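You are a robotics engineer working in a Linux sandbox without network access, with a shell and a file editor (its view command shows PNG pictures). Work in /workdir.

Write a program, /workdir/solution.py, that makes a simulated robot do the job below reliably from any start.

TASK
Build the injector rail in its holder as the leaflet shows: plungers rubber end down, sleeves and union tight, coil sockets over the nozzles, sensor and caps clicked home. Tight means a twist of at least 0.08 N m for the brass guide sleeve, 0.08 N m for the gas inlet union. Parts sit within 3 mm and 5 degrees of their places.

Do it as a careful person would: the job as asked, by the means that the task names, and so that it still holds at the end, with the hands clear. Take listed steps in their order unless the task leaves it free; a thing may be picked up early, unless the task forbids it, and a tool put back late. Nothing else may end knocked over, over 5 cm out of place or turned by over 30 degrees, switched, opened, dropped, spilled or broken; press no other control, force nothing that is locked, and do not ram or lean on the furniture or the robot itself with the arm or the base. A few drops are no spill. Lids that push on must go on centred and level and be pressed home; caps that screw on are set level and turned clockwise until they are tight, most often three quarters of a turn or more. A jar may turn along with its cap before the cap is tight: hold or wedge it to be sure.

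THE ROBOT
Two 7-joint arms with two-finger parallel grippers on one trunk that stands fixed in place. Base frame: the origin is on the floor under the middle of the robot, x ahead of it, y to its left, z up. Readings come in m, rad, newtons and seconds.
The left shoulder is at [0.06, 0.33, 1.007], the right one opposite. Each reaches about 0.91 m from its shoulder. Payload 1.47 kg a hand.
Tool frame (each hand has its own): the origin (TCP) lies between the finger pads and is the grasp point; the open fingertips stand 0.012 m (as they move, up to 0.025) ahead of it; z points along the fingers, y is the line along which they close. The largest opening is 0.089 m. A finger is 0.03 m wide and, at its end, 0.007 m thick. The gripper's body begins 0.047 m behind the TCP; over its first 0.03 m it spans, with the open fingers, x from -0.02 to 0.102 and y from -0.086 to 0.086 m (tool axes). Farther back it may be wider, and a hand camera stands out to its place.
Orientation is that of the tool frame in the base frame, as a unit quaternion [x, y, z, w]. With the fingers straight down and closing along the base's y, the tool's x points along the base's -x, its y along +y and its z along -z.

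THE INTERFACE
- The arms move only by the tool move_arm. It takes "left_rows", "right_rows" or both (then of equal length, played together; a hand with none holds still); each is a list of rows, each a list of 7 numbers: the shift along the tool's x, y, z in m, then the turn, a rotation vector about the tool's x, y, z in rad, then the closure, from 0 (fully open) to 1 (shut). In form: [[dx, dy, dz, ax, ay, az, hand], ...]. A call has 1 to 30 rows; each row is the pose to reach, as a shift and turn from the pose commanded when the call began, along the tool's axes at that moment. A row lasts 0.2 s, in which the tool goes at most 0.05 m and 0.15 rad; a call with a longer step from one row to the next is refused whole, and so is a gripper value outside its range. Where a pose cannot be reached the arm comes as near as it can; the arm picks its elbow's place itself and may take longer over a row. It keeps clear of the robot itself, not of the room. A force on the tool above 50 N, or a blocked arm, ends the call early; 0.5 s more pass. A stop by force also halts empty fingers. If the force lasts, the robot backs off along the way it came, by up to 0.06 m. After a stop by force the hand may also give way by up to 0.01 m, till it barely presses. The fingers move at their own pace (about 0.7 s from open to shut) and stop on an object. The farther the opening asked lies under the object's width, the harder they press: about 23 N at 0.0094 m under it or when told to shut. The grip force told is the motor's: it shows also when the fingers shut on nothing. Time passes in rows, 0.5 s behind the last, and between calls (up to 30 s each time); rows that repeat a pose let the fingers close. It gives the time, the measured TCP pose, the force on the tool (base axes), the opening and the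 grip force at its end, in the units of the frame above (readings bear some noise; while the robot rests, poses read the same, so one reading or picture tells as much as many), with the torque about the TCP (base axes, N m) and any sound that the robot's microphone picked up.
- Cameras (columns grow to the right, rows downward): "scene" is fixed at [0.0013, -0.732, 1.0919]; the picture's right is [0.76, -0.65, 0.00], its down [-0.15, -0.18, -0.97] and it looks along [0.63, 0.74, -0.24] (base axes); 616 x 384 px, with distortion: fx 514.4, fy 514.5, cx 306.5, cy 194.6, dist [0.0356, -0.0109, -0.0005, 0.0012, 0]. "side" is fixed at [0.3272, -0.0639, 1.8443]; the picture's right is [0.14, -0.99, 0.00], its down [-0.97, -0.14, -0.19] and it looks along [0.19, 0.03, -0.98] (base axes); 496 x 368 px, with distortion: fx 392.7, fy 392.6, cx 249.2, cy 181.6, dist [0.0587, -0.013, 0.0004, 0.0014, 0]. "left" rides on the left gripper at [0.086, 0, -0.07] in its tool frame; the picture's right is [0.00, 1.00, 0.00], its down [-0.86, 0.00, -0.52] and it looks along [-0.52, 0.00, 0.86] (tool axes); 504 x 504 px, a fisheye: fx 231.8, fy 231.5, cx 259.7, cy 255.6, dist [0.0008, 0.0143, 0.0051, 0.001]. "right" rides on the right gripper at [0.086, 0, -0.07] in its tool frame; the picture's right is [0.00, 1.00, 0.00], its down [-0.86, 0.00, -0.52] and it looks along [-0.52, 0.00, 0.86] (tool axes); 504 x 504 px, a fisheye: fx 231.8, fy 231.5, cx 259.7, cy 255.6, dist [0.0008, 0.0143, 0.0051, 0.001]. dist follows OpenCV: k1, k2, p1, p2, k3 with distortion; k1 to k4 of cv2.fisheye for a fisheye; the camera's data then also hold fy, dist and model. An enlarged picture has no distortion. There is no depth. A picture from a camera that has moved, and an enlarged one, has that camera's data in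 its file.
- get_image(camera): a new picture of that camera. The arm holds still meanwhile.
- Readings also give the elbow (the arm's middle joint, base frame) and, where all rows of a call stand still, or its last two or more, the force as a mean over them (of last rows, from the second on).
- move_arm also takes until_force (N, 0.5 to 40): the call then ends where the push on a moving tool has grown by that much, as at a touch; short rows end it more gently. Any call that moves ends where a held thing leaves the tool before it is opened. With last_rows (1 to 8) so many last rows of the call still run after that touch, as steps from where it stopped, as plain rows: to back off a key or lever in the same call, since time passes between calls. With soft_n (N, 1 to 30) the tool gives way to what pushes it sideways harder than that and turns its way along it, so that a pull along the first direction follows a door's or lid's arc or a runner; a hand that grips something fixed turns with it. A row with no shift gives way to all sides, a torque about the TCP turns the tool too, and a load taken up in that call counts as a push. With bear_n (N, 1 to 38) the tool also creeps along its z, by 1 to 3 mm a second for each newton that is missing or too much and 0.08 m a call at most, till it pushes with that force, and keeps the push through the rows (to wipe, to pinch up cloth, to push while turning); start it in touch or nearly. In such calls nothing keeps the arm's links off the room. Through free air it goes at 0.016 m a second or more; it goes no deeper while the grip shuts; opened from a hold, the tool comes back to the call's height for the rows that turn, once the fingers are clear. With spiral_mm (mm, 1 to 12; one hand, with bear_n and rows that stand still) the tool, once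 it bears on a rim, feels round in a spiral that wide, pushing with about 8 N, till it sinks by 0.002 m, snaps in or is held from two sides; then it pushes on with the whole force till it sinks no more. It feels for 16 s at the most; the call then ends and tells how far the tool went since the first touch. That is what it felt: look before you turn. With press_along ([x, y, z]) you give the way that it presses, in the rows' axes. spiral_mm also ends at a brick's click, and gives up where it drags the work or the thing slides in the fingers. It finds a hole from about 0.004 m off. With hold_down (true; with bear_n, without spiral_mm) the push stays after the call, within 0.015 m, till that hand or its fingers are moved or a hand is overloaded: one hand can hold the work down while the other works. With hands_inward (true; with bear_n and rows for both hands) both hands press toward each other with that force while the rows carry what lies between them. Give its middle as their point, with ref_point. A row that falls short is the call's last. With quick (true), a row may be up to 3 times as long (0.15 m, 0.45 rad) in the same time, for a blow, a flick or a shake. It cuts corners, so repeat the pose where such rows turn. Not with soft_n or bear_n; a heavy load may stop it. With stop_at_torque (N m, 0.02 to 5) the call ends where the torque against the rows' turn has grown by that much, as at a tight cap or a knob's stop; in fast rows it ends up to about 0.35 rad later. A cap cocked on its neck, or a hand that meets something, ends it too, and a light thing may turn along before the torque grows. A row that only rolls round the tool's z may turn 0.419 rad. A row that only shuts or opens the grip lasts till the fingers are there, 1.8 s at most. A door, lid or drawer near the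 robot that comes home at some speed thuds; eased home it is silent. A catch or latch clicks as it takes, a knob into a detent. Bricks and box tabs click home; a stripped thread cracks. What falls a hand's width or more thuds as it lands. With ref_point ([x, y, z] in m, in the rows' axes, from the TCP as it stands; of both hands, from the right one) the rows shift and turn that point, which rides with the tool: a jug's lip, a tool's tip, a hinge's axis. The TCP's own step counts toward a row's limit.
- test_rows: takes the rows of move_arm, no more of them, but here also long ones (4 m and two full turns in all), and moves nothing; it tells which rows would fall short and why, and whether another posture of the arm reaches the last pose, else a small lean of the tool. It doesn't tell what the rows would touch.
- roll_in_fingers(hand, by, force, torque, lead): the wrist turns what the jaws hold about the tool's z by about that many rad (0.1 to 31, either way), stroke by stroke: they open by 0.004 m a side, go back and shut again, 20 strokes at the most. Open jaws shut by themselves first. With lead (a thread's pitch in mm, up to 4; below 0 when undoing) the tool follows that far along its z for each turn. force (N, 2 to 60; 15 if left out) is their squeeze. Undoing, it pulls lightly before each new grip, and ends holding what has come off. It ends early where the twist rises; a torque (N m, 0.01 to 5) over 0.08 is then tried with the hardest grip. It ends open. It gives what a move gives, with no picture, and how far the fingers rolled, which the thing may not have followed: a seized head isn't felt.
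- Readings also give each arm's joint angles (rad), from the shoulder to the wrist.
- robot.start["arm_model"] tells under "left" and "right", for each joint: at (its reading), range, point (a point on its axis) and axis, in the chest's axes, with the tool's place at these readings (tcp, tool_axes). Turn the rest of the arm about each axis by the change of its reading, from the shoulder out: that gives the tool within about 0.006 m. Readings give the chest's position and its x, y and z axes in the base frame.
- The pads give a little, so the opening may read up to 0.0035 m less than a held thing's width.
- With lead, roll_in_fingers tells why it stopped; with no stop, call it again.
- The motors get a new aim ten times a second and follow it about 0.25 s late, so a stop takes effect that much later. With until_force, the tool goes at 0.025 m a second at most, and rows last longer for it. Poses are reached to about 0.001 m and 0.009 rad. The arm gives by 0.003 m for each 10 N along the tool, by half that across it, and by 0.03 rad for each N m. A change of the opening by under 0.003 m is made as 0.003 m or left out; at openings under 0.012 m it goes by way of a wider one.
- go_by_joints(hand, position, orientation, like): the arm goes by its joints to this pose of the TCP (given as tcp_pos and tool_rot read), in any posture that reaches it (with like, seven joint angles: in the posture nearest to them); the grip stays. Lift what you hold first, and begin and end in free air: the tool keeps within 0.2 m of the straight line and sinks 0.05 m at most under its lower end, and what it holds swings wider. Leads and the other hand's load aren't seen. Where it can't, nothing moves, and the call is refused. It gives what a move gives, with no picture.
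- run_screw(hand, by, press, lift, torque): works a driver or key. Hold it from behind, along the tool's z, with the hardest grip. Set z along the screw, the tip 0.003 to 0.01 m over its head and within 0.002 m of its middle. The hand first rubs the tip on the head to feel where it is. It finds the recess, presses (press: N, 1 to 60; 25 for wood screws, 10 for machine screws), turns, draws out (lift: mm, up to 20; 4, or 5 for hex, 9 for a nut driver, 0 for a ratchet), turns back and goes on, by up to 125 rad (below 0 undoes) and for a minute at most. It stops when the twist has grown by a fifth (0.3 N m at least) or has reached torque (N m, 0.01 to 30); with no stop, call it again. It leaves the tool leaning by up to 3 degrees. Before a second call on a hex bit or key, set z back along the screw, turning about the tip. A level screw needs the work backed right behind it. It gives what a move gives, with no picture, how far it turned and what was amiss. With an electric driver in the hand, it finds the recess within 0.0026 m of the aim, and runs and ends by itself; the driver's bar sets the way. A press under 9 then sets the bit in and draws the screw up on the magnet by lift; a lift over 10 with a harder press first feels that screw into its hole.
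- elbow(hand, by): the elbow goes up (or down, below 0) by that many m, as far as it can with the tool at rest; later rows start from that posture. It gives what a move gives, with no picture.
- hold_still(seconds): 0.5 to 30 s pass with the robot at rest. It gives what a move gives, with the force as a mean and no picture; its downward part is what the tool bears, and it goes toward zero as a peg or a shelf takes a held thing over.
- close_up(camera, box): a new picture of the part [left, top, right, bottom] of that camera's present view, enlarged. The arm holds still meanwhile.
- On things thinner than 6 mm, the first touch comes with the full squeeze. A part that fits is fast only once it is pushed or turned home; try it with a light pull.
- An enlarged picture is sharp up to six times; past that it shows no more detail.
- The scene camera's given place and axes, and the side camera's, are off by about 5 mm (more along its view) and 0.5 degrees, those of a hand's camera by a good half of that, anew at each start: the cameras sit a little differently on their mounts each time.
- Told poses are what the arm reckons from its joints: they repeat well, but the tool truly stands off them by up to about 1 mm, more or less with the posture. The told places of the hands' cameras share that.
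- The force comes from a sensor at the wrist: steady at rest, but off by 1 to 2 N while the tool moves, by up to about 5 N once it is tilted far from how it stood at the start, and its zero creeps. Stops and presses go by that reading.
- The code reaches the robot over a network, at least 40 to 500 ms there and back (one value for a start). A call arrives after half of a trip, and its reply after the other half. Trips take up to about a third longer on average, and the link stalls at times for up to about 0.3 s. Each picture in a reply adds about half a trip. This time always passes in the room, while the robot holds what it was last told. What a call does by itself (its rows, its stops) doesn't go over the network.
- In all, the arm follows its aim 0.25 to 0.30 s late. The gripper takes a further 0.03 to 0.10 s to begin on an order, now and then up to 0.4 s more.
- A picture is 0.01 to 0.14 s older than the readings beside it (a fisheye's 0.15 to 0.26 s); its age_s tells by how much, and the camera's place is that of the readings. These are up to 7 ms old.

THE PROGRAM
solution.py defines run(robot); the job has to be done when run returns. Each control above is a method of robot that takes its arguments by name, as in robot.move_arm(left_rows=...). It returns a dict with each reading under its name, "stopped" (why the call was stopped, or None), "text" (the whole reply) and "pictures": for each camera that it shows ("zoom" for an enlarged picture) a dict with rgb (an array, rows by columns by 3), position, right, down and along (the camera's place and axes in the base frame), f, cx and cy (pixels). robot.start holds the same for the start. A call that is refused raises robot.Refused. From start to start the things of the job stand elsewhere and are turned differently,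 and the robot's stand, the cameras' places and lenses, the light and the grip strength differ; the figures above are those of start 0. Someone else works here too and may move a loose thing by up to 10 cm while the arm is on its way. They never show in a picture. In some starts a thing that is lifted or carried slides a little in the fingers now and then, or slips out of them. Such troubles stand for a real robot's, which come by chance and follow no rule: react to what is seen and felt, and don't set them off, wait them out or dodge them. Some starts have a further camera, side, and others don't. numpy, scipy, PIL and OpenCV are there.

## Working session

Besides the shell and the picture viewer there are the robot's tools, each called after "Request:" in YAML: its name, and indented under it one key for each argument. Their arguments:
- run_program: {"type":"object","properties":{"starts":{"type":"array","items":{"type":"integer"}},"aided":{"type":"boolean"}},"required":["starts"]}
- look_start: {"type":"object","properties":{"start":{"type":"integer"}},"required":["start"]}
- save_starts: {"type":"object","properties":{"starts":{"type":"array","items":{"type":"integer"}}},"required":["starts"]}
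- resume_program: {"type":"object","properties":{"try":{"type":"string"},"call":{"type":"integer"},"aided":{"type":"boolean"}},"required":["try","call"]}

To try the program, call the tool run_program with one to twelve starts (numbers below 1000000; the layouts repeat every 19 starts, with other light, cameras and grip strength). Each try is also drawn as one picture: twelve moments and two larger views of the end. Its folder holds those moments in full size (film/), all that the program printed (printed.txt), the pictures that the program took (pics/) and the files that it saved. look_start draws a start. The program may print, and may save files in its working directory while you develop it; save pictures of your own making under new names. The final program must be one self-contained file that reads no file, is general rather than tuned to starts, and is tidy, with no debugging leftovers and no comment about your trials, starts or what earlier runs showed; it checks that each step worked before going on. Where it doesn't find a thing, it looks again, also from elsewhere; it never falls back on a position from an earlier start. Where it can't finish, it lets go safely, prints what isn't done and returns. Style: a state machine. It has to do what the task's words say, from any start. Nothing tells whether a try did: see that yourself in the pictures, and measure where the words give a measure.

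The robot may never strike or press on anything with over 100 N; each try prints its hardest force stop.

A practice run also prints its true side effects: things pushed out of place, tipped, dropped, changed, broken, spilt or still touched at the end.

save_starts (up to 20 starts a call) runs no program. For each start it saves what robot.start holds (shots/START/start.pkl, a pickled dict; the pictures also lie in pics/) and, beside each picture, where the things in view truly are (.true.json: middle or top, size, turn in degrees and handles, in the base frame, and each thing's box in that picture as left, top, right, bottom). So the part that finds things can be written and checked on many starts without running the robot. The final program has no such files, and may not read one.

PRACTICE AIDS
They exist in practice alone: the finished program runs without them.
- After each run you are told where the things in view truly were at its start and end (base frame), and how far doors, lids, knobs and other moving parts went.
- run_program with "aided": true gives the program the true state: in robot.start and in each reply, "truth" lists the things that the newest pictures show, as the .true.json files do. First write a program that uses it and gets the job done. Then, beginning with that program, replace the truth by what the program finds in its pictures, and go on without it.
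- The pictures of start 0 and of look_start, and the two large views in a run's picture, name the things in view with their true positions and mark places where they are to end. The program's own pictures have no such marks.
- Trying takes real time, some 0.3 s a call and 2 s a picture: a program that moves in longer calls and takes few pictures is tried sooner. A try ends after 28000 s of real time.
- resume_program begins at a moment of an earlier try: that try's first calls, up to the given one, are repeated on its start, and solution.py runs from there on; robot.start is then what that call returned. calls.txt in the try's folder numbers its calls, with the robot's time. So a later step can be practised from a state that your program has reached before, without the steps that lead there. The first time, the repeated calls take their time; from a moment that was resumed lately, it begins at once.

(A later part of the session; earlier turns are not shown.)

```bash
cd /workdir; ls; wc -l src/*.py dev/*; cat src/a_geometry.py src/b_things.py
```

```text
__pycache__
data
dev
pics
runs
shots
solution.py
src
start0
   228 src/a_geometry.py
   204 src/b_things.py
   139 src/c_arm.py
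   213 src/d_camera.py
   150 src/e_vision.py
   200 src/f_scene.py
   236 src/g_planner.py
   179 src/h_hand.py
   311 src/i_job.py
     6 src/z_run.py
     4 dev/b.sh
     6 dev/build.sh
    62 dev/cal0.py
    66 dev/cal1.py
    23 dev/col0.py
    13 dev/harness.py
    24 dev/lib.py
    13 dev/m1.py
    10 dev/m2.py
    12 dev/m3.py
    23 dev/m4.py
    18 dev/m5.py
    11 dev/m6.py
    67 dev/meas.py
     5 dev/mj.py
    16 dev/mont.py
    32 dev/pk.py
    21 dev/survey_x.py
     9 dev/t0.py
    31 dev/t1.py
    10 dev/t2.py
     3 dev/t3.py
    23 dev/t4.py
     8 dev/t5.py
    28 dev/t6.py
     3 dev/tr.sh
    53 dev/trace.py
    10 dev/x1.py
    20 dev/x2.py
    18 dev/x3.py
    12 dev/x4.py
    11 dev/x5.py
    40 dev/x6.py
    22 dev/x7.py
    81 dev/xc.py
    72 dev/xlib.py
  2746 total
"""Builds the four-cylinder injector rail in its holder, step by step as the leaflet shows.

The hand cameras are calibrated against the bench, every thing is found by colour and then measured by
fitting its edges, and a state machine takes each part from where it rests to its seat.
Lengths are in m, except in the drawings of the shapes, which are in mm.
"""
from contextlib import suppress
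from dataclasses import dataclass
from enum import Enum, auto
from functools import cached_property, lru_cache
from itertools import islice

import cv2
import numpy as np
from scipy.optimize import least_squares
from scipy.spatial import cKDTree
from scipy.spatial.transform import Rotation

MM = 0.001
EX, EY, UP = np.eye(3)
HANDS = ("left", "right")


# ---------------------------------------------------------------- poses

def turn(vector):
    return Rotation.from_rotvec(vector).as_matrix()


def turn_vector(matrix):
    return Rotation.from_matrix(matrix).as_rotvec()


def unit(vector):
    return vector / np.maximum(np.linalg.norm(vector, axis=-1, keepdims=True), 1e-12)


def level(angle):
    """The level direction at this angle from the base's x."""
    return np.array([np.cos(angle), np.sin(angle), 0.0])


def heading(vector):
    return float(np.arctan2(vector[1], vector[0]))


def angle_between(a, b):
    return float(np.arccos(np.clip(unit(a) @ unit(b), -1, 1)))


def grid(*axes):
    """Every combination of the given values, one to a row."""
    return np.stack(np.meshgrid(*axes, indexing="ij"), -1).reshape(-1, len(axes))


def shortest_turn(a, b):
    """The smallest rotation that takes direction a to direction b."""
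    return turn(unit(np.cross(a, b)) * angle_between(a, b))


class Pose:
    """A place p with axes R."""

    def __init__(self, p=(0, 0, 0), R=None):
        self.p = np.array(p, float)
        self.R = np.eye(3) if R is None else np.array(R, float)

    def __matmul__(self, other):
        return Pose(self.p + self.R @ other.p, self.R @ other.R)

    def inverse(self):
        return Pose(-self.R.T @ self.p, self.R.T)

    def to_world(self, points):
        return np.asarray(points) @ self.R.T + self.p

    def to_local(self, points):
        return (np.asarray(points) - self.p) @ self.R

    def shifted(self, shift):
        return Pose(self.p + shift, self.R)

    def turned(self, matrix, about):
        return Pose(about + matrix @ (self.p - about), matrix @ self.R)

    @property
    def axis(self):
        return self.R[:, 2]


# ---------------------------------------------------------------- shapes

class Solid:
    """A convex solid between two matching rings of corners. Of a smooth one's sides only the outline shows."""

    def __init__(self, low, high, smooth=False):
        self.low, self.high, self.smooth = np.array(low, float) * MM, np.array(high, float) * MM, smooth
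        self.corners = np.vstack([self.low, self.high])
        middle = self.corners.mean(0)
        sides = np.cross(np.roll(self.low, -1, 0) - self.low, self.high - self.low)
        ends = [np.cross(ring[1] - ring[0], ring[2] - ring[1]) for ring in (self.low, self.high)]
        normals = unit(np.vstack([sides, *ends]))
        anchors = np.vstack([self.low, self.low[0], self.high[0]])
        self.normals = normals * np.sign(((anchors - middle) * normals).sum(1))[:, None]
        self.offsets = (self.normals * anchors).sum(1)

    def moved(self, shift, swing=(0, 0, 0)):
        place = Pose(shift, turn(swing))
        return Solid(place.to_world(self.low / MM), place.to_world(self.high / MM), self.smooth)

    def edges(self):
        """Each edge as its two ends, the normals of its two faces and whether it is sharp."""
        count = len(self.low)
        for i in range(count):
            after, side = (i + 1) % count, self.normals[i]
            yield self.low[i], self.low[after], side, self.normals[count], True
            yield self.high[i], self.high[after], side, self.normals[count + 1], True
            yield self.low[i], self.high[i], side, self.normals[(i - 1) % count], not self.smooth

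    def triangles(self):
        """Its faces as triangles, each with its normal as a fourth row."""
        count = len(self.low)
        for i in range(count):
            after = (i + 1) % count
            yield self.low[i], self.low[after], self.high[i], self.normals[i]
            yield self.low[after], self.high[after], self.high[i], self.normals[i]
            yield self.low[i], self.low[after], self.low.mean(0), self.normals[count]
            yield self.high[i], self.high[after], self.high.mean(0), self.normals[count + 1]


def ring(radius, z, x=0.0, corners=24):
    angles = np.arange(corners) * 2 * np.pi / corners
    return np.c_[x + radius * np.cos(angles), radius * np.sin(angles), np.full(corners, z)]


def lathe(*profile, x=0.0, corners=24):
    """A turned body from its (radius, z) profile."""
    swell = 1 + (np.pi / corners) ** 2 / 3
    return [Solid(ring(r0 * swell, z0, x, corners), ring(r1 * swell, z1, x, corners), True)
            for (r0, z0), (r1, z1) in zip(profile, profile[1:]) if z1 > z0]


def hexagon(across, z0, z1):
    radius = across / np.sqrt(3)
    return Solid(ring(radius, z0, corners=6), ring(radius, z1, corners=6))


def prism(x0, x1, outline):
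    """A bar along x with this (y, z) outline."""
    return Solid([(x0, *corner) for corner in outline], [(x1, *corner) for corner in outline])


def box(x0, x1, y0, y1, z0, z1):
    return prism(x0, x1, [(y0, z0), (y1, z0), (y1, z1), (y0, z1)])


class Shape:
    """Convex solids listed by their colour, and the rims (radius, x, z, which way they face) of holes along z."""

    def __init__(self, rims=(), spacing=1.5, **paints):
        self.rims, self.spacing = rims, spacing * MM
        self.solids = [solid for solids in paints.values() for solid in solids]
        self.colours = [colour for colour, solids in paints.items() for _ in solids]
        self.normals = np.vstack([solid.normals for solid in self.solids]).astype(np.float32)
        self.offsets = np.concatenate([solid.offsets for solid in self.solids]).astype(np.float32)
        self.firsts = np.cumsum([0] + [len(solid.offsets) for solid in self.solids[:-1]])
        self.corners = np.vstack([solid.corners for solid in self.solids])
        bulks = [np.ptp(solid.corners, axis=0).prod() for solid in self.solids]
        self.middle = np.average([solid.corners.mean(0) for solid in self.solids], 0, bulks)
        self.radius = np.linalg.norm(self.corners - self.middle, axis=1).max()

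    @cached_property
    def edges(self):
        """Points along all edges, with their tangents, their two faces' normals, their sharpness and their length."""
        edges = [edge for solid in self.solids for edge in solid.edges()]
        for radius, x, z, facing in self.rims:
            rim = ring(radius * 1.006, z, x) * MM
            edges += [(a, b, facing * UP, facing * UP, True) for a, b in zip(rim, np.roll(rim, -1, 0))]
        starts, ends, first, second, sharp = (np.array(column) for column in zip(*edges))
        lengths = np.linalg.norm(ends - starts, axis=1)
        counts = np.maximum(1, np.round(lengths / self.spacing)).astype(int)
        edge = np.repeat(np.arange(len(counts)), counts)
        part = np.concatenate([(np.arange(count) + 0.5) / count for count in counts])
        return (starts[edge] + (ends - starts)[edge] * part[:, None], unit(ends - starts)[edge],
                first[edge], second[edge], sharp[edge], (lengths / counts)[edge])

    @cached_property
    def skin(self):
        """Points spread evenly over the outside, with their normals and colours."""
        faces = [(face, colour) for solid, colour in zip(self.solids, self.colours) for face in solid.triangles()]
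        a, b, c, normals = np.array([face for face, _ in faces]).transpose(1, 0, 2)
        areas = np.cumsum(np.linalg.norm(np.cross(b - a, c - a), axis=1)) / 2
        steps = np.arange(int(areas[-1] / (1.5 * self.spacing) ** 2)) + 0.5
        face = np.searchsorted(areas, steps / len(steps) * areas[-1])
        u, v = np.sqrt(steps * 0.7549 % 1)[:, None], (steps * 0.5698 % 1)[:, None]
        points = a[face] + u * (b - a)[face] + u * v * (c - b)[face]
        outside = self.distance(points + 0.2 * MM * normals[face]) > 0
        for radius, x, z, _ in self.rims:
            outside &= np.linalg.norm(points / MM - (x, 0, z), axis=1) > radius
        return points[outside], normals[face][outside], np.array([colour for _, colour in faces])[face][outside]

    @cached_property
    def cloud(self):
        """Points on its faces and sharp edges, to check clearances with."""
        return np.vstack([self.skin[0], self.edges[0][self.edges[4]]])

    def hides(self, points, eye, grow=-0.12 * MM):
        """Which of these points the shape covers, seen from the eye (all in its own frame)."""
        near = points.astype(np.float32) @ self.normals.T - self.offsets - np.float32(grow)
        far = eye.astype(np.float32) @ self.normals.T - self.offsets - np.float32(grow)
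        with np.errstate(divide="ignore", invalid="ignore"):
            crossing = near / (near - far)
        enter = np.where(near > 0, np.where(far > 0, 2, crossing), 0)
        leave = np.where((near <= 0) & (far > 0), crossing, 1)
        return (np.maximum.reduceat(enter, self.firsts, 1) < np.minimum.reduceat(leave, self.firsts, 1)).any(1)

    def edges_seen(self, eye):
        """The points, tangents and lengths of the edges that show from the eye."""
        points, tangents, first, second, sharp, lengths = self.edges
        first, second = (((eye - points) * normals).sum(1) > 0 for normals in (first, second))
        index = np.flatnonzero((first != second) | (first & sharp))
        index = index[~self.hides(points[index], eye)]
        return points[index], tangents[index], lengths[index]

    def distance(self, points):
        """How far points of its own frame are from the shape, at least; below zero inside."""
        beyond = points.astype(np.float32) @ self.normals.T - self.offsets
        return np.maximum.reduceat(beyond, self.firsts, 1).min(1)


# ---------------------------------------------------------------- the things of the job

class Kind:
    """A sort of thing.

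    rests: each (tilt, spin) in degrees in which it can rest besides upright.
    jaws: where it can be gripped, as (closing direction, width, middle); the first is the grip for seating it.
    A turned thing looks the same all round its z, and a closing direction of None is any across that.
    """

    def __init__(self, name, count, shape, rests=(), jaws=(), turned=False):
        self.name, self.count, self.shape, self.turned = name, count, shape, turned
        self.jaws = [(closing, width * MM, np.array(middle) * MM) for closing, width, middle in jaws]
        self.rests = []
        for tilt, spin in ((0, 0), *rests):
            axes = turn(EY * np.radians(tilt)) @ turn(UP * np.radians(spin))
            self.rests.append(Pose(-axes @ shape.middle * (1, 1, 0) - UP * (shape.corners @ axes[2]).min(), axes))


class Thing:
    """One thing, where it was last seen."""

    def __init__(self, kind, pose):
        self.kind, self.shape, self.pose = kind, kind.shape, pose

    @property
    def middle(self):
        return self.pose.to_world(self.shape.middle)

    @property
    def bottom(self):
        return self.pose.to_world(self.shape.corners)[:, 2].min()

    @property
    def top(self):
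        return self.pose.to_world(self.shape.corners)[:, 2].max()

    @property
    def tilt(self):
        return angle_between(self.pose.axis, UP)

    @property
    def nearest_rest(self):
        """The way of resting that it is nearest to."""
        rests = self.kind.rests
        if self.kind.turned:
            spin = Pose(R=turn(UP * (np.pi - heading(self.pose.R[2]))))
            rests = [Pose(R=turn(EY * angle_between(rest.axis, UP))) @ spin for rest in rests]
        return max(rests, key=lambda rest: rest.R[2] @ self.pose.R[2])


def wall(x0, x1, inner, outer):
    """A wall of the holder, chamfered on its inner side."""
    return prism(x0, x1, [(inner, 8), (outer, 8), (outer, 22), (inner + 2 * np.sign(inner), 22), (inner, 20)])


def round_jaws(width, heights, length):
    """Grips across a turned part at these heights, and the one from end to end."""
    return [*((None, width, (0, 0, height)) for height in heights), (UP, length, (0, 0, length / 2))]


STATIONS = (-63, -21, 21, 63)
SENSOR_PORT, UNION_PORT = -104.5, 104.5
RAIL_HEIGHT, HOLDER_FLOOR, BLOCK_HEIGHT, BLOCK_HOLE_FLOOR = 30, 8, 22, 10
BLOCK_HOLES = (-72, -36, 0, 36, 72)

LEAFLET = Kind("leaflet", 1, Shape(spacing=8, steel=[prism(-212, 212, [(0, 0), (190, 0), (147, 265)])]))
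HOLDER = Kind("holder", 1, Shape(
    spacing=2.5,
    black=[box(-150, 150, -31.2, 31.2, 0, HOLDER_FLOOR), wall(-121, 121, 17.4, 25),
           wall(-121, -90.7, -17.4, -25), wall(90.7, 121, -17.4, -25),
           *(wall(-25, 25, 120.7, 129.6).moved((0, 0, 0), UP * side * np.pi / 2) for side in (-1, 1))],
    steel=[*lathe((7.8, 8), (7.8, 9.5), x=-140.6), *lathe((7.8, 8), (7.8, 9.5), x=140.6)]))
BLOCK = Kind("block", 1, Shape(
    [(7, x, BLOCK_HEIGHT, 1) for x in BLOCK_HOLES], 2.5, wood=[box(-90, 90, -26, 26, 0, BLOCK_HEIGHT)]))
RAIL = Kind("rail", 1, Shape(
    [(6.4, SENSOR_PORT, RAIL_HEIGHT, 1), (8.2, UNION_PORT, RAIL_HEIGHT, 1),
     *((9.6, x, RAIL_HEIGHT, 1) for x in STATIONS)], 2,
    steel=[box(-120, 120, -17, 17, 0, RAIL_HEIGHT)],
    brass=[solid.moved((x, -17, 10.5), EX * np.pi / 2) for x in STATIONS
           for solid in lathe((5, 0), (5, 4), (3, 4), (3, 19), corners=12)]),
    jaws=[(EY, 34, (0, 0, 24.5))])
PLUNGER = Kind("plunger", 4, Shape(
    spacing=1.2, black=lathe((5, 0), (5, 1.5)), steel=lathe((6, 1.5), (6, 35), (5.1, 36))),
    [(90, 0)], round_jaws(12, (30, 26, 18, 8), 36), turned=True)
SLEEVE = Kind("sleeve", 4, Shape(
    [(6.6, 0, 0, -1)],
    brass=[*lathe((8.2, 0), (9, 0.8), (9, 6)), hexagon(22, 6, 14),
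           *lathe((8, 14), (8, 44), (7, 45), (5, 45), (5, 51), (4, 52))]),
    [(95.6, 30)], round_jaws(16, (37, 33, 28, 41), 52), turned=True)
SENSOR = Kind("sensor", 1, Shape(
    brass=lathe((5.2, 0), (6, 0.8), (6, 10)), blue=lathe((10, 10), (10, 22.7), (8.7, 24), (7, 24), (7, 34.5))),
    [(90, 0)], round_jaws(20, (21, 18, 24.5), 34.5), turned=True)
UNION = Kind("union", 1, Shape(
    steel=[*lathe((7.2, 0), (8, 0.8), (8, 6)), hexagon(21, 6, 16),
           *lathe((6, 16), (6, 22.5), (7, 22.5), (5.8, 29), (7, 29), (5.8, 35.5), (7, 35.5), (5.8, 42))]),
    [(97, 30)], round_jaws(13.5, (27, 32, 36), 42), turned=True)
COIL = Kind("coil", 4, Shape(
    [(8.2, 0, 30.5, 1), (8.2, 0, 0, -1)],
    brass=[box(-12, 12, -13, 15.5, 0, 1.5), box(-12, 12, -13, 15.5, 29, 30.5), box(-12, 12, 13.5, 15.5, 1.5, 29)],
    red=[box(-14, 14, -15, 13.5, 1.5, 29)], black=[box(-8, 8, -27, -15, 17, 26.4)]),
    [(90, 0), (90, 180), (90, -90), (180, 0)],
    [(EX, 28, (0, 0, 26.5)), (EY, 42.5, (0, -5.75, 23)), (EX, 28, (0, 0, 7))])
CAP = Kind("cap", 4, Shape(spacing=1.2, black=lathe((9.9, 0), (9.9, 10.5), (8.4, 12))),
           [(90, 0)], round_jaws(19.8, (9.5, 3), 12), turned=True)
SMALL_PARTS = (COIL, SENSOR, SLEEVE, UNION, CAP, PLUNGER)
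KINDS = (LEAFLET, HOLDER, BLOCK, RAIL, *SMALL_PARTS)


@dataclass
class Step:
    """A step of the leaflet, in mm: its places along the rail and the height of a part's foot when it is home,
    when it first meets what it goes into, and when it is in but not yet fastened."""
    kind: Kind
    places: tuple
    home: float
    entry: float
    loose: float
    fastening: str = None


STEPS = (
    Step(RAIL, (0,), 0, 14, 0),
    Step(PLUNGER, STATIONS, 14, 30, 14),
    Step(SLEEVE, STATIONS, 25, 50, 29, "screw"),
    Step(SENSOR, (SENSOR_PORT,), 20, 30, 22, "click"),
    Step(UNION, (UNION_PORT,), 24, 30, 28.5, "screw"),
    Step(COIL, STATIONS, 39, 77, 39),
    Step(CAP, STATIONS, 70, 77, 71, "click"))


class Seat:
    """The place of one part in the finished rail. depth and slack are its entry and its loose height over home."""

    def __init__(self, step, place, scene):
        self.kind, self.fastening, self.scene = step.kind, step.fastening, scene
        self.offset = Pose(np.array([place, 0, step.home]) * MM)
        self.depth, self.slack = (step.entry - step.home) * MM, (step.loose - step.home) * MM
        self.name = step.kind.name + (f" {'ABCD'[step.places.index(place)]}" if len(step.places) > 1 else "")
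        self.part = None

    @property
    def pose(self):
        if self.kind is RAIL:
            return self.scene.all(HOLDER)[0].pose.shifted(UP * HOLDER_FLOOR * MM)
        return self.scene.all(RAIL)[0].pose @ self.offset

    def pose_for(self, thing, height=0.0):
        """The pose of a part at a height over home; a turned one keeps its spin."""
        home = self.pose
        axes = shortest_turn(thing.pose.axis, home.axis) @ thing.pose.R if self.kind.turned else home.R
        return Pose(home.p + home.axis * height, axes)

    def misses(self, thing):
        """How far a part is beside its seat, how high over it, and by what angle it is turned from it."""
        miss = self.pose_for(thing).inverse() @ thing.pose
        return np.linalg.norm(miss.p[:2]), miss.p[2], np.linalg.norm(turn_vector(miss.R))

    def take(self, part):
        """Counts a part as home. The rail stays where it was measured; the others are centred on their places."""
        self.part, home = part, self.pose
        axes = shortest_turn(part.pose.axis, home.axis) @ part.pose.R
        part.pose = Pose((*part.pose.p[:2], home.p[2]) if self.kind is RAIL else home.p, axes)

    def holds(self, thing):
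        """Whether a part is in this seat at all, home or not."""
        aside, height, _ = self.misses(thing)
        return thing.kind is self.kind and aside < 2.5 * MM and height < self.depth and thing.tilt < np.radians(6)


# ---------------------------------------------------------------- the gripper's shape

WRIST = Shape(steel=lathe((35, -55), (55, -25), (55, 25), (35, 55), corners=8))


def finger_tip(opening):
    """How far ahead of the TCP the fingertips stand."""
    return np.sqrt(0.055 ** 2 - (opening / 2 - 0.009) ** 2) - 0.0297


@lru_cache(maxsize=None)
def _hand_shapes(opening):
    half, tip = opening / 2, finger_tip(opening * MM) / MM
    pad = [(-16, tip - 40), (16, tip - 40), (16, tip - 2), (14, tip), (-14, tip), (-16, tip - 2)]
    links = [(half + 3, tip - 40), (half + 17, tip - 36), (half + 42, tip - 64), (45, -98), (10, -80)]
    finger = [Solid(*([(x, y, z) for x, z in pad] for y in (half, half + 6.5))),
              box(-8, 8, half + 6.5, half + 13, tip - 40, tip - 14), prism(-17, 17, links)]
    palm = Solid(*([(x * a, y * b, z) for a, b in ((1, 1), (1, -1), (-1, -1), (-1, 1))]
                   for x, y, z in ((20, 45, -47), (38, 55, -115))))
    front = finger + [solid.moved((0, 0, 0), UP * np.pi) for solid in finger] + [palm]
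    rear = [*lathe((48, -300), (48, -115), corners=8), box(62, 103, -25, 25, -100, -47), box(20, 70, -15, 15, -140, -75)]
    return Shape(black=front), Shape(black=front + rear)


def finger_shape(opening):
    """What the hand camera sees of its gripper, in the tool frame."""
    return _hand_shapes(round(opening / MM * 2) / 2)[0]


def hand_shape(opening):
    """The whole gripper with its camera, in the tool frame."""
    return _hand_shapes(round(opening / MM * 2) / 2)[1]
```

```bash
cd /workdir; cat src/c_arm.py src/d_camera.py
```

```text
# ---------------------------------------------------------------- arms

UPPER_ARM, FOREARM, FOREARM_KINK, WRIST_OFFSET, TOOL_LENGTH = 0.2977, 0.3511, 0.222, 0.076, 0.2468
FULL_OPENING = 0.0888
USUAL_BENCH_HEIGHT = 0.74
DOWNWARD = np.diag([-1.0, 1.0, -1.0])


class Setback(Exception):
    """A step did not go as planned; the state machine takes stock and tries again."""


def tool_axes(yaw, lean=(0.0, 0.0, 0.0)):
    """Fingers down, turned by yaw about the vertical, then leaned by a level rotation vector."""
    return turn(lean) @ turn(UP * yaw) @ DOWNWARD


def yaw_and_lean(axes):
    upright = shortest_turn(UP, -axes[:, 2])
    return heading((upright.T @ axes @ DOWNWARD)[:, 0]), turn_vector(upright)


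def closure_for(opening):
    """The gripper order that gives this opening."""
    return float(np.clip(1 - opening / FULL_OPENING, 0, 1))


def between(start, corners, step):
    """Poses along straight lines from the start through the corners, a row's step apart."""
    poses = []
    for corner in corners:
        swing = turn_vector(start.R.T @ corner.R)
        count = int(np.ceil(max(np.linalg.norm(corner.p - start.p) / step, np.linalg.norm(swing) / 0.13, 1e-9)))
        poses += [Pose(start.p + (corner.p - start.p) * part, start.R @ turn(swing * part))
                  for part in np.arange(1, count + 1) / count]
        start = corner
    return poses


class Arm:
    """One arm with its gripper: what it can reach, and its moves. Heights count from the bench as it finds it."""

    def __init__(self, robot, hand, readings):
        self.robot, self.hand, self.readings = robot, hand, readings
        self.side = 1 if hand == "left" else -1
        self.told_shoulder = np.add(readings["chest position"], robot.start["arm_model"][hand]["point"][1])
        self.bench = USUAL_BENCH_HEIGHT
        self.closure = 0.0

    def reading(self, name):
        return np.array(self.readings[f"{self.hand}_{name}"])

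    def told_pose(self):
        return Pose(self.reading("tcp_pos"), Rotation.from_quat(self.reading("tool_rot")).as_matrix())

    @property
    def pose(self):
        return self.told_pose().shifted(-UP * self.bench)

    @property
    def shoulder(self):
        return self.told_shoulder - UP * self.bench

    @property
    def width(self):
        return float(self.reading("width"))

    def call(self, control, **arguments):
        reply = getattr(self.robot, control)(**arguments)
        self.readings.update(reply)
        return reply

    def posture(self, places, axes, swivel=0.0):
        """For tool poses: the reach to spare, the roll of the last joint, the bend of the wrist and its place."""
        ahead = axes[..., 2]
        flange = places - TOOL_LENGTH * ahead
        forearm = unit(flange - self.shoulder)
        for _ in range(6):
            out = unit(forearm - (forearm * ahead).sum(-1, keepdims=True) * ahead)
            line = flange - WRIST_OFFSET * out - self.shoulder
            span = np.linalg.norm(line, axis=-1, keepdims=True)
            line = line / span
            rise = unit(UP - line[..., 2:] * line)
            rise = np.cos(swivel) * rise + np.sin(swivel) * self.side * np.cross(rise, line)
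            cosine = (FOREARM ** 2 + span ** 2 - UPPER_ARM ** 2) / (2 * FOREARM * span)
            dip = np.arccos(np.clip(cosine, -1, 1)) + FOREARM_KINK
            forearm = unit(forearm + np.cos(dip) * line - np.sin(dip) * rise)
        roll = np.arctan2(-(out * axes[..., 1]).sum(-1), (out * axes[..., 0]).sum(-1))
        bend = np.arccos(np.clip((forearm * ahead).sum(-1), -1, 1))
        return UPPER_ARM + FOREARM - span[..., 0], roll, bend, flange - WRIST_OFFSET * out

    def strain(self, places, axes):
        """For tool poses: 0 where the arm is at ease, more near its limits and infinite beyond them."""
        spare, roll, bend, _ = self.posture(places, axes)
        margins = np.array([(spare - 0.004) / 0.04, (0.45 - spare) / 0.08, (2.85 - np.abs(roll)) / 0.7,
                            (bend - 0.33) / 0.3, (2.5 - bend) / 0.4])
        return np.where(margins.min(0) > 0, (np.maximum(1 - margins, 0) ** 2).sum(0), np.inf)

    def way(self, start, goal, roll):
        """Poses along a straight line that turn the way round which keeps the last joint off its stops."""
        (yaw0, lean0), (yaw1, lean1) = yaw_and_lean(start.R), yaw_and_lean(goal.R)
        ways = []
        for swing in (yaw1 - yaw0 + np.pi) % (2 * np.pi) - np.pi + 2 * np.pi * np.array([0, -1, 1]):
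            count = int(np.ceil((abs(swing) + np.linalg.norm(lean1 - lean0)) / 0.9 + 1e-9))
            poses = [Pose(start.p + (goal.p - start.p) * part,
                          tool_axes(yaw0 + swing * part, lean0 + (lean1 - lean0) * part))
                     for part in np.arange(count + 1) / count]
            rolls = self.posture(np.array([pose.p for pose in poses]), np.array([pose.R for pose in poses]), 0.4)[1]
            end = np.unwrap(np.r_[roll, rolls])[-1]
            ways.append((abs(end) + 0.03 * abs(swing), end, poses[1:]))
        return min(ways, key=lambda way: way[0])[1:]

    def route(self, goals):
        """The corners of a path from here through the goals."""
        poses, roll = [self.pose], -self.side * self.reading("joint angles")[6]
        for goal in goals:
            roll, more = self.way(poses[-1], goal, roll)
            poses += more
        return poses[1:]

    def rows(self, poses):
        here = self.pose.inverse()
        steps = [here @ pose for pose in poses]
        return {f"{self.hand}_rows": [[*step.p, *turn_vector(step.R), self.closure] for step in steps]}

    def follow(self, corners, step, **options):
        """Goes along straight lines through the corners and comes to rest; stops where a call is stopped."""
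        poses = between(self.pose, corners, step) + [corners[-1]] * 2
        while True:
            reply = self.call("move_arm", **self.rows(poses[:24]), **options)
            poses = poses[24:]
            if reply["stopped"] or not poses:
                return reply

    def set_opening(self, opening):
        self.closure = closure_for(opening)
        return self.call("move_arm", **self.rows([self.pose]))


# ---------------------------------------------------------------- pictures

# Each colour as its log red/green, log blue/green and log green beside the bench's, and how far these spread.
COLOURS = {
    "bench": ((0, 0, -0.05), (0.05, 0.04, 0.25)),
    "steel": ((0.22, 0.16, 0.45), (0.06, 0.07, 0.35)),
    "black": ((0.26, 0.19, -0.6), (0.08, 0.07, 0.28)),
    "wood": ((0.62, -0.08, -0.05), (0.1, 0.08, 0.3)),
    "brass": ((0.42, -0.4, 0.3), (0.09, 0.13, 0.4)),
    "red": ((1.15, -0.15, -0.7), (0.22, 0.15, 0.4)),
    "blue": ((-0.35, 0.8, -0.1), (0.25, 0.22, 0.45)),
}
COLOUR_INDEX = {colour: index for index, colour in enumerate(COLOURS)}
SHINY = ("steel", "brass")


def told_pose(picture):
    axes = np.array([picture["right"], picture["down"], picture["along"]]).T
    return Pose(picture["position"], Rotation.from_matrix(axes).as_matrix())


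class View:
    """An enlarged picture from a hand camera."""

    def __init__(self, picture, eye):
        self.rgb, self.eye, self.told = picture["rgb"], eye, told_pose(picture)
        self.f, self.centre = picture["f"], np.array([picture["cx"], picture["cy"]])
        self.size = np.array(self.rgb.shape[1::-1])
        self.fingers = finger_shape(eye.arm.width)

    @cached_property
    def pose(self):
        return (self.told @ self.eye.correction).shifted(-UP * self.eye.arm.bench)

    @cached_property
    def tool(self):
        return (self.told @ self.eye.mount.inverse()).shifted(-UP * self.eye.arm.bench)

    def forget(self, *names):
        for name in names:
            vars(self).pop(name, None)

    def project(self, points):
        local = self.pose.to_local(points)
        return local[..., :2] / np.maximum(local[..., 2:], 1e-4) * self.f + self.centre

    def holds(self, pixels, margin=0):
        inside = (pixels >= margin) & (pixels <= self.size - 1 - margin)
        return inside[..., 0] & inside[..., 1]

    def rays(self, pixels):
        return np.concatenate([(pixels - self.centre) / self.f, np.ones_like(pixels[..., :1])], -1)

    def on_bench(self, pixels):
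        """Where the rays through these pixels meet the bench."""
        pose = self.pose
        rays = self.rays(pixels) @ pose.R.T
        return pose.p - rays * pose.p[2] / np.minimum(rays[..., 2:], -1e-3)

    def from_above(self, image, corner, pitch, size, blend=cv2.INTER_LINEAR):
        """A level rectangle of an image of this view, with x along the columns and y along the rows."""
        pose = self.pose
        lens = np.array([[self.f, 0, self.centre[0]], [0, self.f, self.centre[1]], [0, 0, 1]])
        warp = lens @ pose.R.T @ np.array([EX * pitch, EY * pitch, corner - pose.p]).T
        return cv2.warpPerspective(image, warp, size, flags=cv2.WARP_INVERSE_MAP | blend)

    def mask(self, solids, pose, grow=0):
        """The pixels that these solids cover."""
        mask = np.zeros(self.rgb.shape[:2], np.uint8)
        for solid in solids:
            corners = pose.to_world(solid.corners)
            ahead = self.pose.to_local(corners)[:, 2] > 0.01
            if ahead.sum() > 2:
                hull = cv2.convexHull(np.round(self.project(corners[ahead])).astype(np.int32))
                cv2.fillConvexPoly(mask, hull, 1)
        return cv2.dilate(mask, np.ones((2 * grow + 1,) * 2, np.uint8)) > 0

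    def tints(self):
        tones = np.log(cv2.GaussianBlur(self.rgb.astype(np.float32), (0, 0), 0.9) + 6)
        return np.dstack([tones[..., 0] - tones[..., 1], tones[..., 2] - tones[..., 1], tones[..., 1]])

    @cached_property
    def likeness(self):
        """For each colour, how much each pixel speaks for it (100) or against it (-100); 0 on the hand."""
        tints = self.tints()
        coarse = np.ascontiguousarray(tints[::4, ::4])
        bench = (np.abs(coarse[..., :2] - self.eye.bench_tint) < 0.09).all(2)
        usual = np.median(coarse[bench], 0) if bench.sum() > 50 else np.r_[self.eye.bench_tint, 4.6]
        weight = (np.abs(coarse - usual) < (0.1, 0.1, 0.6)).all(2).astype(np.float32)
        local = ((cv2.GaussianBlur(coarse * weight[..., None], (0, 0), 7) + 1e-3 * usual)
                 / (cv2.GaussianBlur(weight, (0, 0), 7)[..., None] + 1e-3))
        tints -= cv2.resize(local.astype(np.float32), tuple(self.size))
        gaps = np.array([np.sqrt(np.square(tints - np.float32(centre)) @ np.float32(spread) ** -2)
                         for centre, spread in COLOURS.values()])
        rival = np.minimum(np.minimum(gaps[0], 3.5), gaps.min(0) + 1.5)
        likeness = np.clip((rival - gaps) / 1.5, -1, 1)
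        likeness[0] = np.clip((3 - gaps[0]) / 1.5, -1, 1)
        likeness[:, self.mask(self.fingers.solids, self.tool, 3)] = 0
        return (likeness * 100).astype(np.int8)

    def explain(self, thing):
        """Pixels that a known thing accounts for say nothing about other things."""
        for colour in set(thing.shape.colours):
            solids = [solid for solid, own in zip(thing.shape.solids, thing.shape.colours) if own == colour]
            covered = self.mask(solids, thing.pose, 2 + int(self.f / 200))
            if (thing.kind, colour) in ((HOLDER, "black"), (BLOCK, "wood"), (RAIL, "steel")):
                covered &= self.likeness[1:].max(0) <= np.maximum(self.likeness[COLOUR_INDEX[colour]], 30)
            self.likeness[:, covered] = 0


class Eye:
    """A hand camera."""

    def __init__(self, arm, picture):
        self.arm, self.lens = arm, {key: picture[key] for key in ("f", "cx", "cy", "dist")}
        self.size = np.array(picture["rgb"].shape[1::-1])
        self.mount = arm.told_pose().inverse() @ told_pose(picture)
        self.correction = Pose()
        self.bench_tint = None

    def pixel(self, direction):
        """Where a direction in the camera's axes falls in its fisheye picture."""
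        angle = angle_between(direction, UP)
        bent = angle * (1 + self.lens["dist"] @ angle ** np.array([2, 4, 6, 8]))
        return np.array([self.lens["cx"], self.lens["cy"]]) + self.lens["f"] * bent * unit(direction[:2])

    def enlarge(self, direction, half_angle):
        half = np.clip(half_angle * self.lens["f"], self.size[0] / 12, self.size[0] / 4)
        middle = np.clip(self.pixel(direction), half, self.size - half - 1)
        frame = [int(round(value)) for value in (*(middle - half), *(middle + half))]
        return View(self.arm.robot.close_up(camera=self.arm.hand, box=frame)["pictures"]["zoom"], self)

    def wide_view(self):
        """The widest picture that the fingers hardly reach into."""
        return self.enlarge(np.array([0, -0.29, 1]), 0.52)

    def close_view(self, point, radius):
        """A picture of what lies within this radius of a point."""
        direction = (self.arm.pose @ self.mount @ self.correction).to_local(point)
        return self.enlarge(direction, radius / np.linalg.norm(direction))

    def calibrate(self, views):
        """Finds the bench's tint and height and the camera's true seat, from the marks on the bench."""
        tints = np.vstack([view.tints()[::6, ::6, :2].reshape(-1, 2) for view in views])
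        self.bench_tint = np.median(tints[tints[:, 0] < np.percentile(tints[:, 0], 60)], 0)
        for search, wobble in ((20, False), (5, True)):
            matches = match_marks(views, search)
            if len(matches) < 60:
                raise Setback(f"the {self.arm.hand} camera finds too few marks on the bench")
            self._adjust(views, matches, wobble)
            for view in views:
                view.forget("pose", "tool", *["likeness"] * wobble)

    def _adjust(self, views, matches, wobble):
        """Makes matched rays meet on the bench; with wobble each view may be off a little by itself."""
        places, axes = np.array([view.told.p for view in views]), np.array([view.told.R for view in views])

        def misses(values):
            errors = values[:6] + (values[7:].reshape(-1, 6) if wobble else np.zeros((len(views), 6)))
            eyes, turned = places + np.einsum("nij,nj->ni", axes, errors[:, :3]), axes @ turn(errors[:, 3:])
            spots = []
            for columns in (matches[:, :4], matches[:, 4:]):
                view = columns[:, 0].astype(int)
                rays = np.einsum("nij,nj->ni", turned[view], columns[:, 1:])
                spots.append(eyes[view, :2] + rays[:, :2] * (values[6] - eyes[view, 2:]) / rays[:, 2:])
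            miss = (spots[0] - spots[1]).ravel() / (0.3 * MM)
            return np.r_[miss / (1 + miss ** 2) ** 0.25, (values[7:].reshape(-1, 2, 3) / [[3e-4], [1e-3]]).ravel()]

        guess = np.r_[self.correction.p, turn_vector(self.correction.R), self.arm.bench, [0] * 6 * len(views) * wobble]
        best = least_squares(misses, guess, x_scale=1e-3, ftol=1e-4).x
        self.correction, self.arm.bench = Pose(best[:3], turn(best[3:6])), best[6]


def match_marks(views, search, half=16, pitch=0.7 * MM, reach=0.48):
    """Pairs of (view, ray) that point at the same scratch on the bench."""
    grains, masks, matches = [], [], []
    for view in views:
        bench = cv2.morphologyEx((view.likeness[0] > 0).astype(np.uint8), cv2.MORPH_CLOSE, np.ones((5, 5)))
        masks.append(cv2.erode(bench, np.ones((31, 31)), borderValue=0))
        red = np.log(view.rgb[..., 0].astype(np.float32) + 3)
        grains.append(cv2.GaussianBlur(red, (0, 0), 0.8) - cv2.GaussianBlur(red, (0, 0), 4))

    def patch(index, spot, width):
        return views[index].from_above(grains[index], spot - width * pitch * (EX + EY), pitch, (2 * width + 1,) * 2)

    for first, view in enumerate(views):
        marks = cv2.goodFeaturesToTrack(grains[first], 45, 0.02, 22, mask=masks[first], blockSize=11)
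        for spot in [] if marks is None else view.on_bench(marks[:, 0].astype(float)):
            for second, other in enumerate(views):
                pixel = other.project(spot)
                if (second == first or max(np.linalg.norm(spot - each.pose.p) for each in (view, other)) > reach
                        or not other.holds(pixel) or not masks[second][int(pixel[1]), int(pixel[0])]):
                    continue
                peak = sharp_peak(cv2.matchTemplate(patch(second, spot, half + search), patch(first, spot, half),
                                                    cv2.TM_CCOEFF_NORMED))
                if peak is not None:
                    twin = spot + np.r_[peak - search, 0] * pitch
                    matches.append([first, *view.rays(view.project(spot)), second, *other.rays(other.project(twin))])
    return np.array(matches)


def sharp_peak(scores):
    """The column and row of the highest score, to a fraction, if it is high and falls off to all sides."""
    _, best, _, (column, row) = cv2.minMaxLoc(scores)
    if best < 0.72 or not (0 < column < len(scores) - 1 and 0 < row < len(scores) - 1):
        return None
    near = scores[row - 1:row + 2, column - 1:column + 2]
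    slope = np.array([near[1, 2] - near[1, 0], near[2, 1] - near[0, 1]]) / 2
    twist = (near[2, 2] + near[0, 0] - near[0, 2] - near[2, 0]) / 4
    bend = np.array([[near[1, 2] + near[1, 0] - 2 * best, twist], [twist, near[2, 1] + near[0, 1] - 2 * best]])
    return (column, row) - np.linalg.solve(bend, slope) if np.linalg.eigvalsh(bend)[1] < -0.008 else None
```

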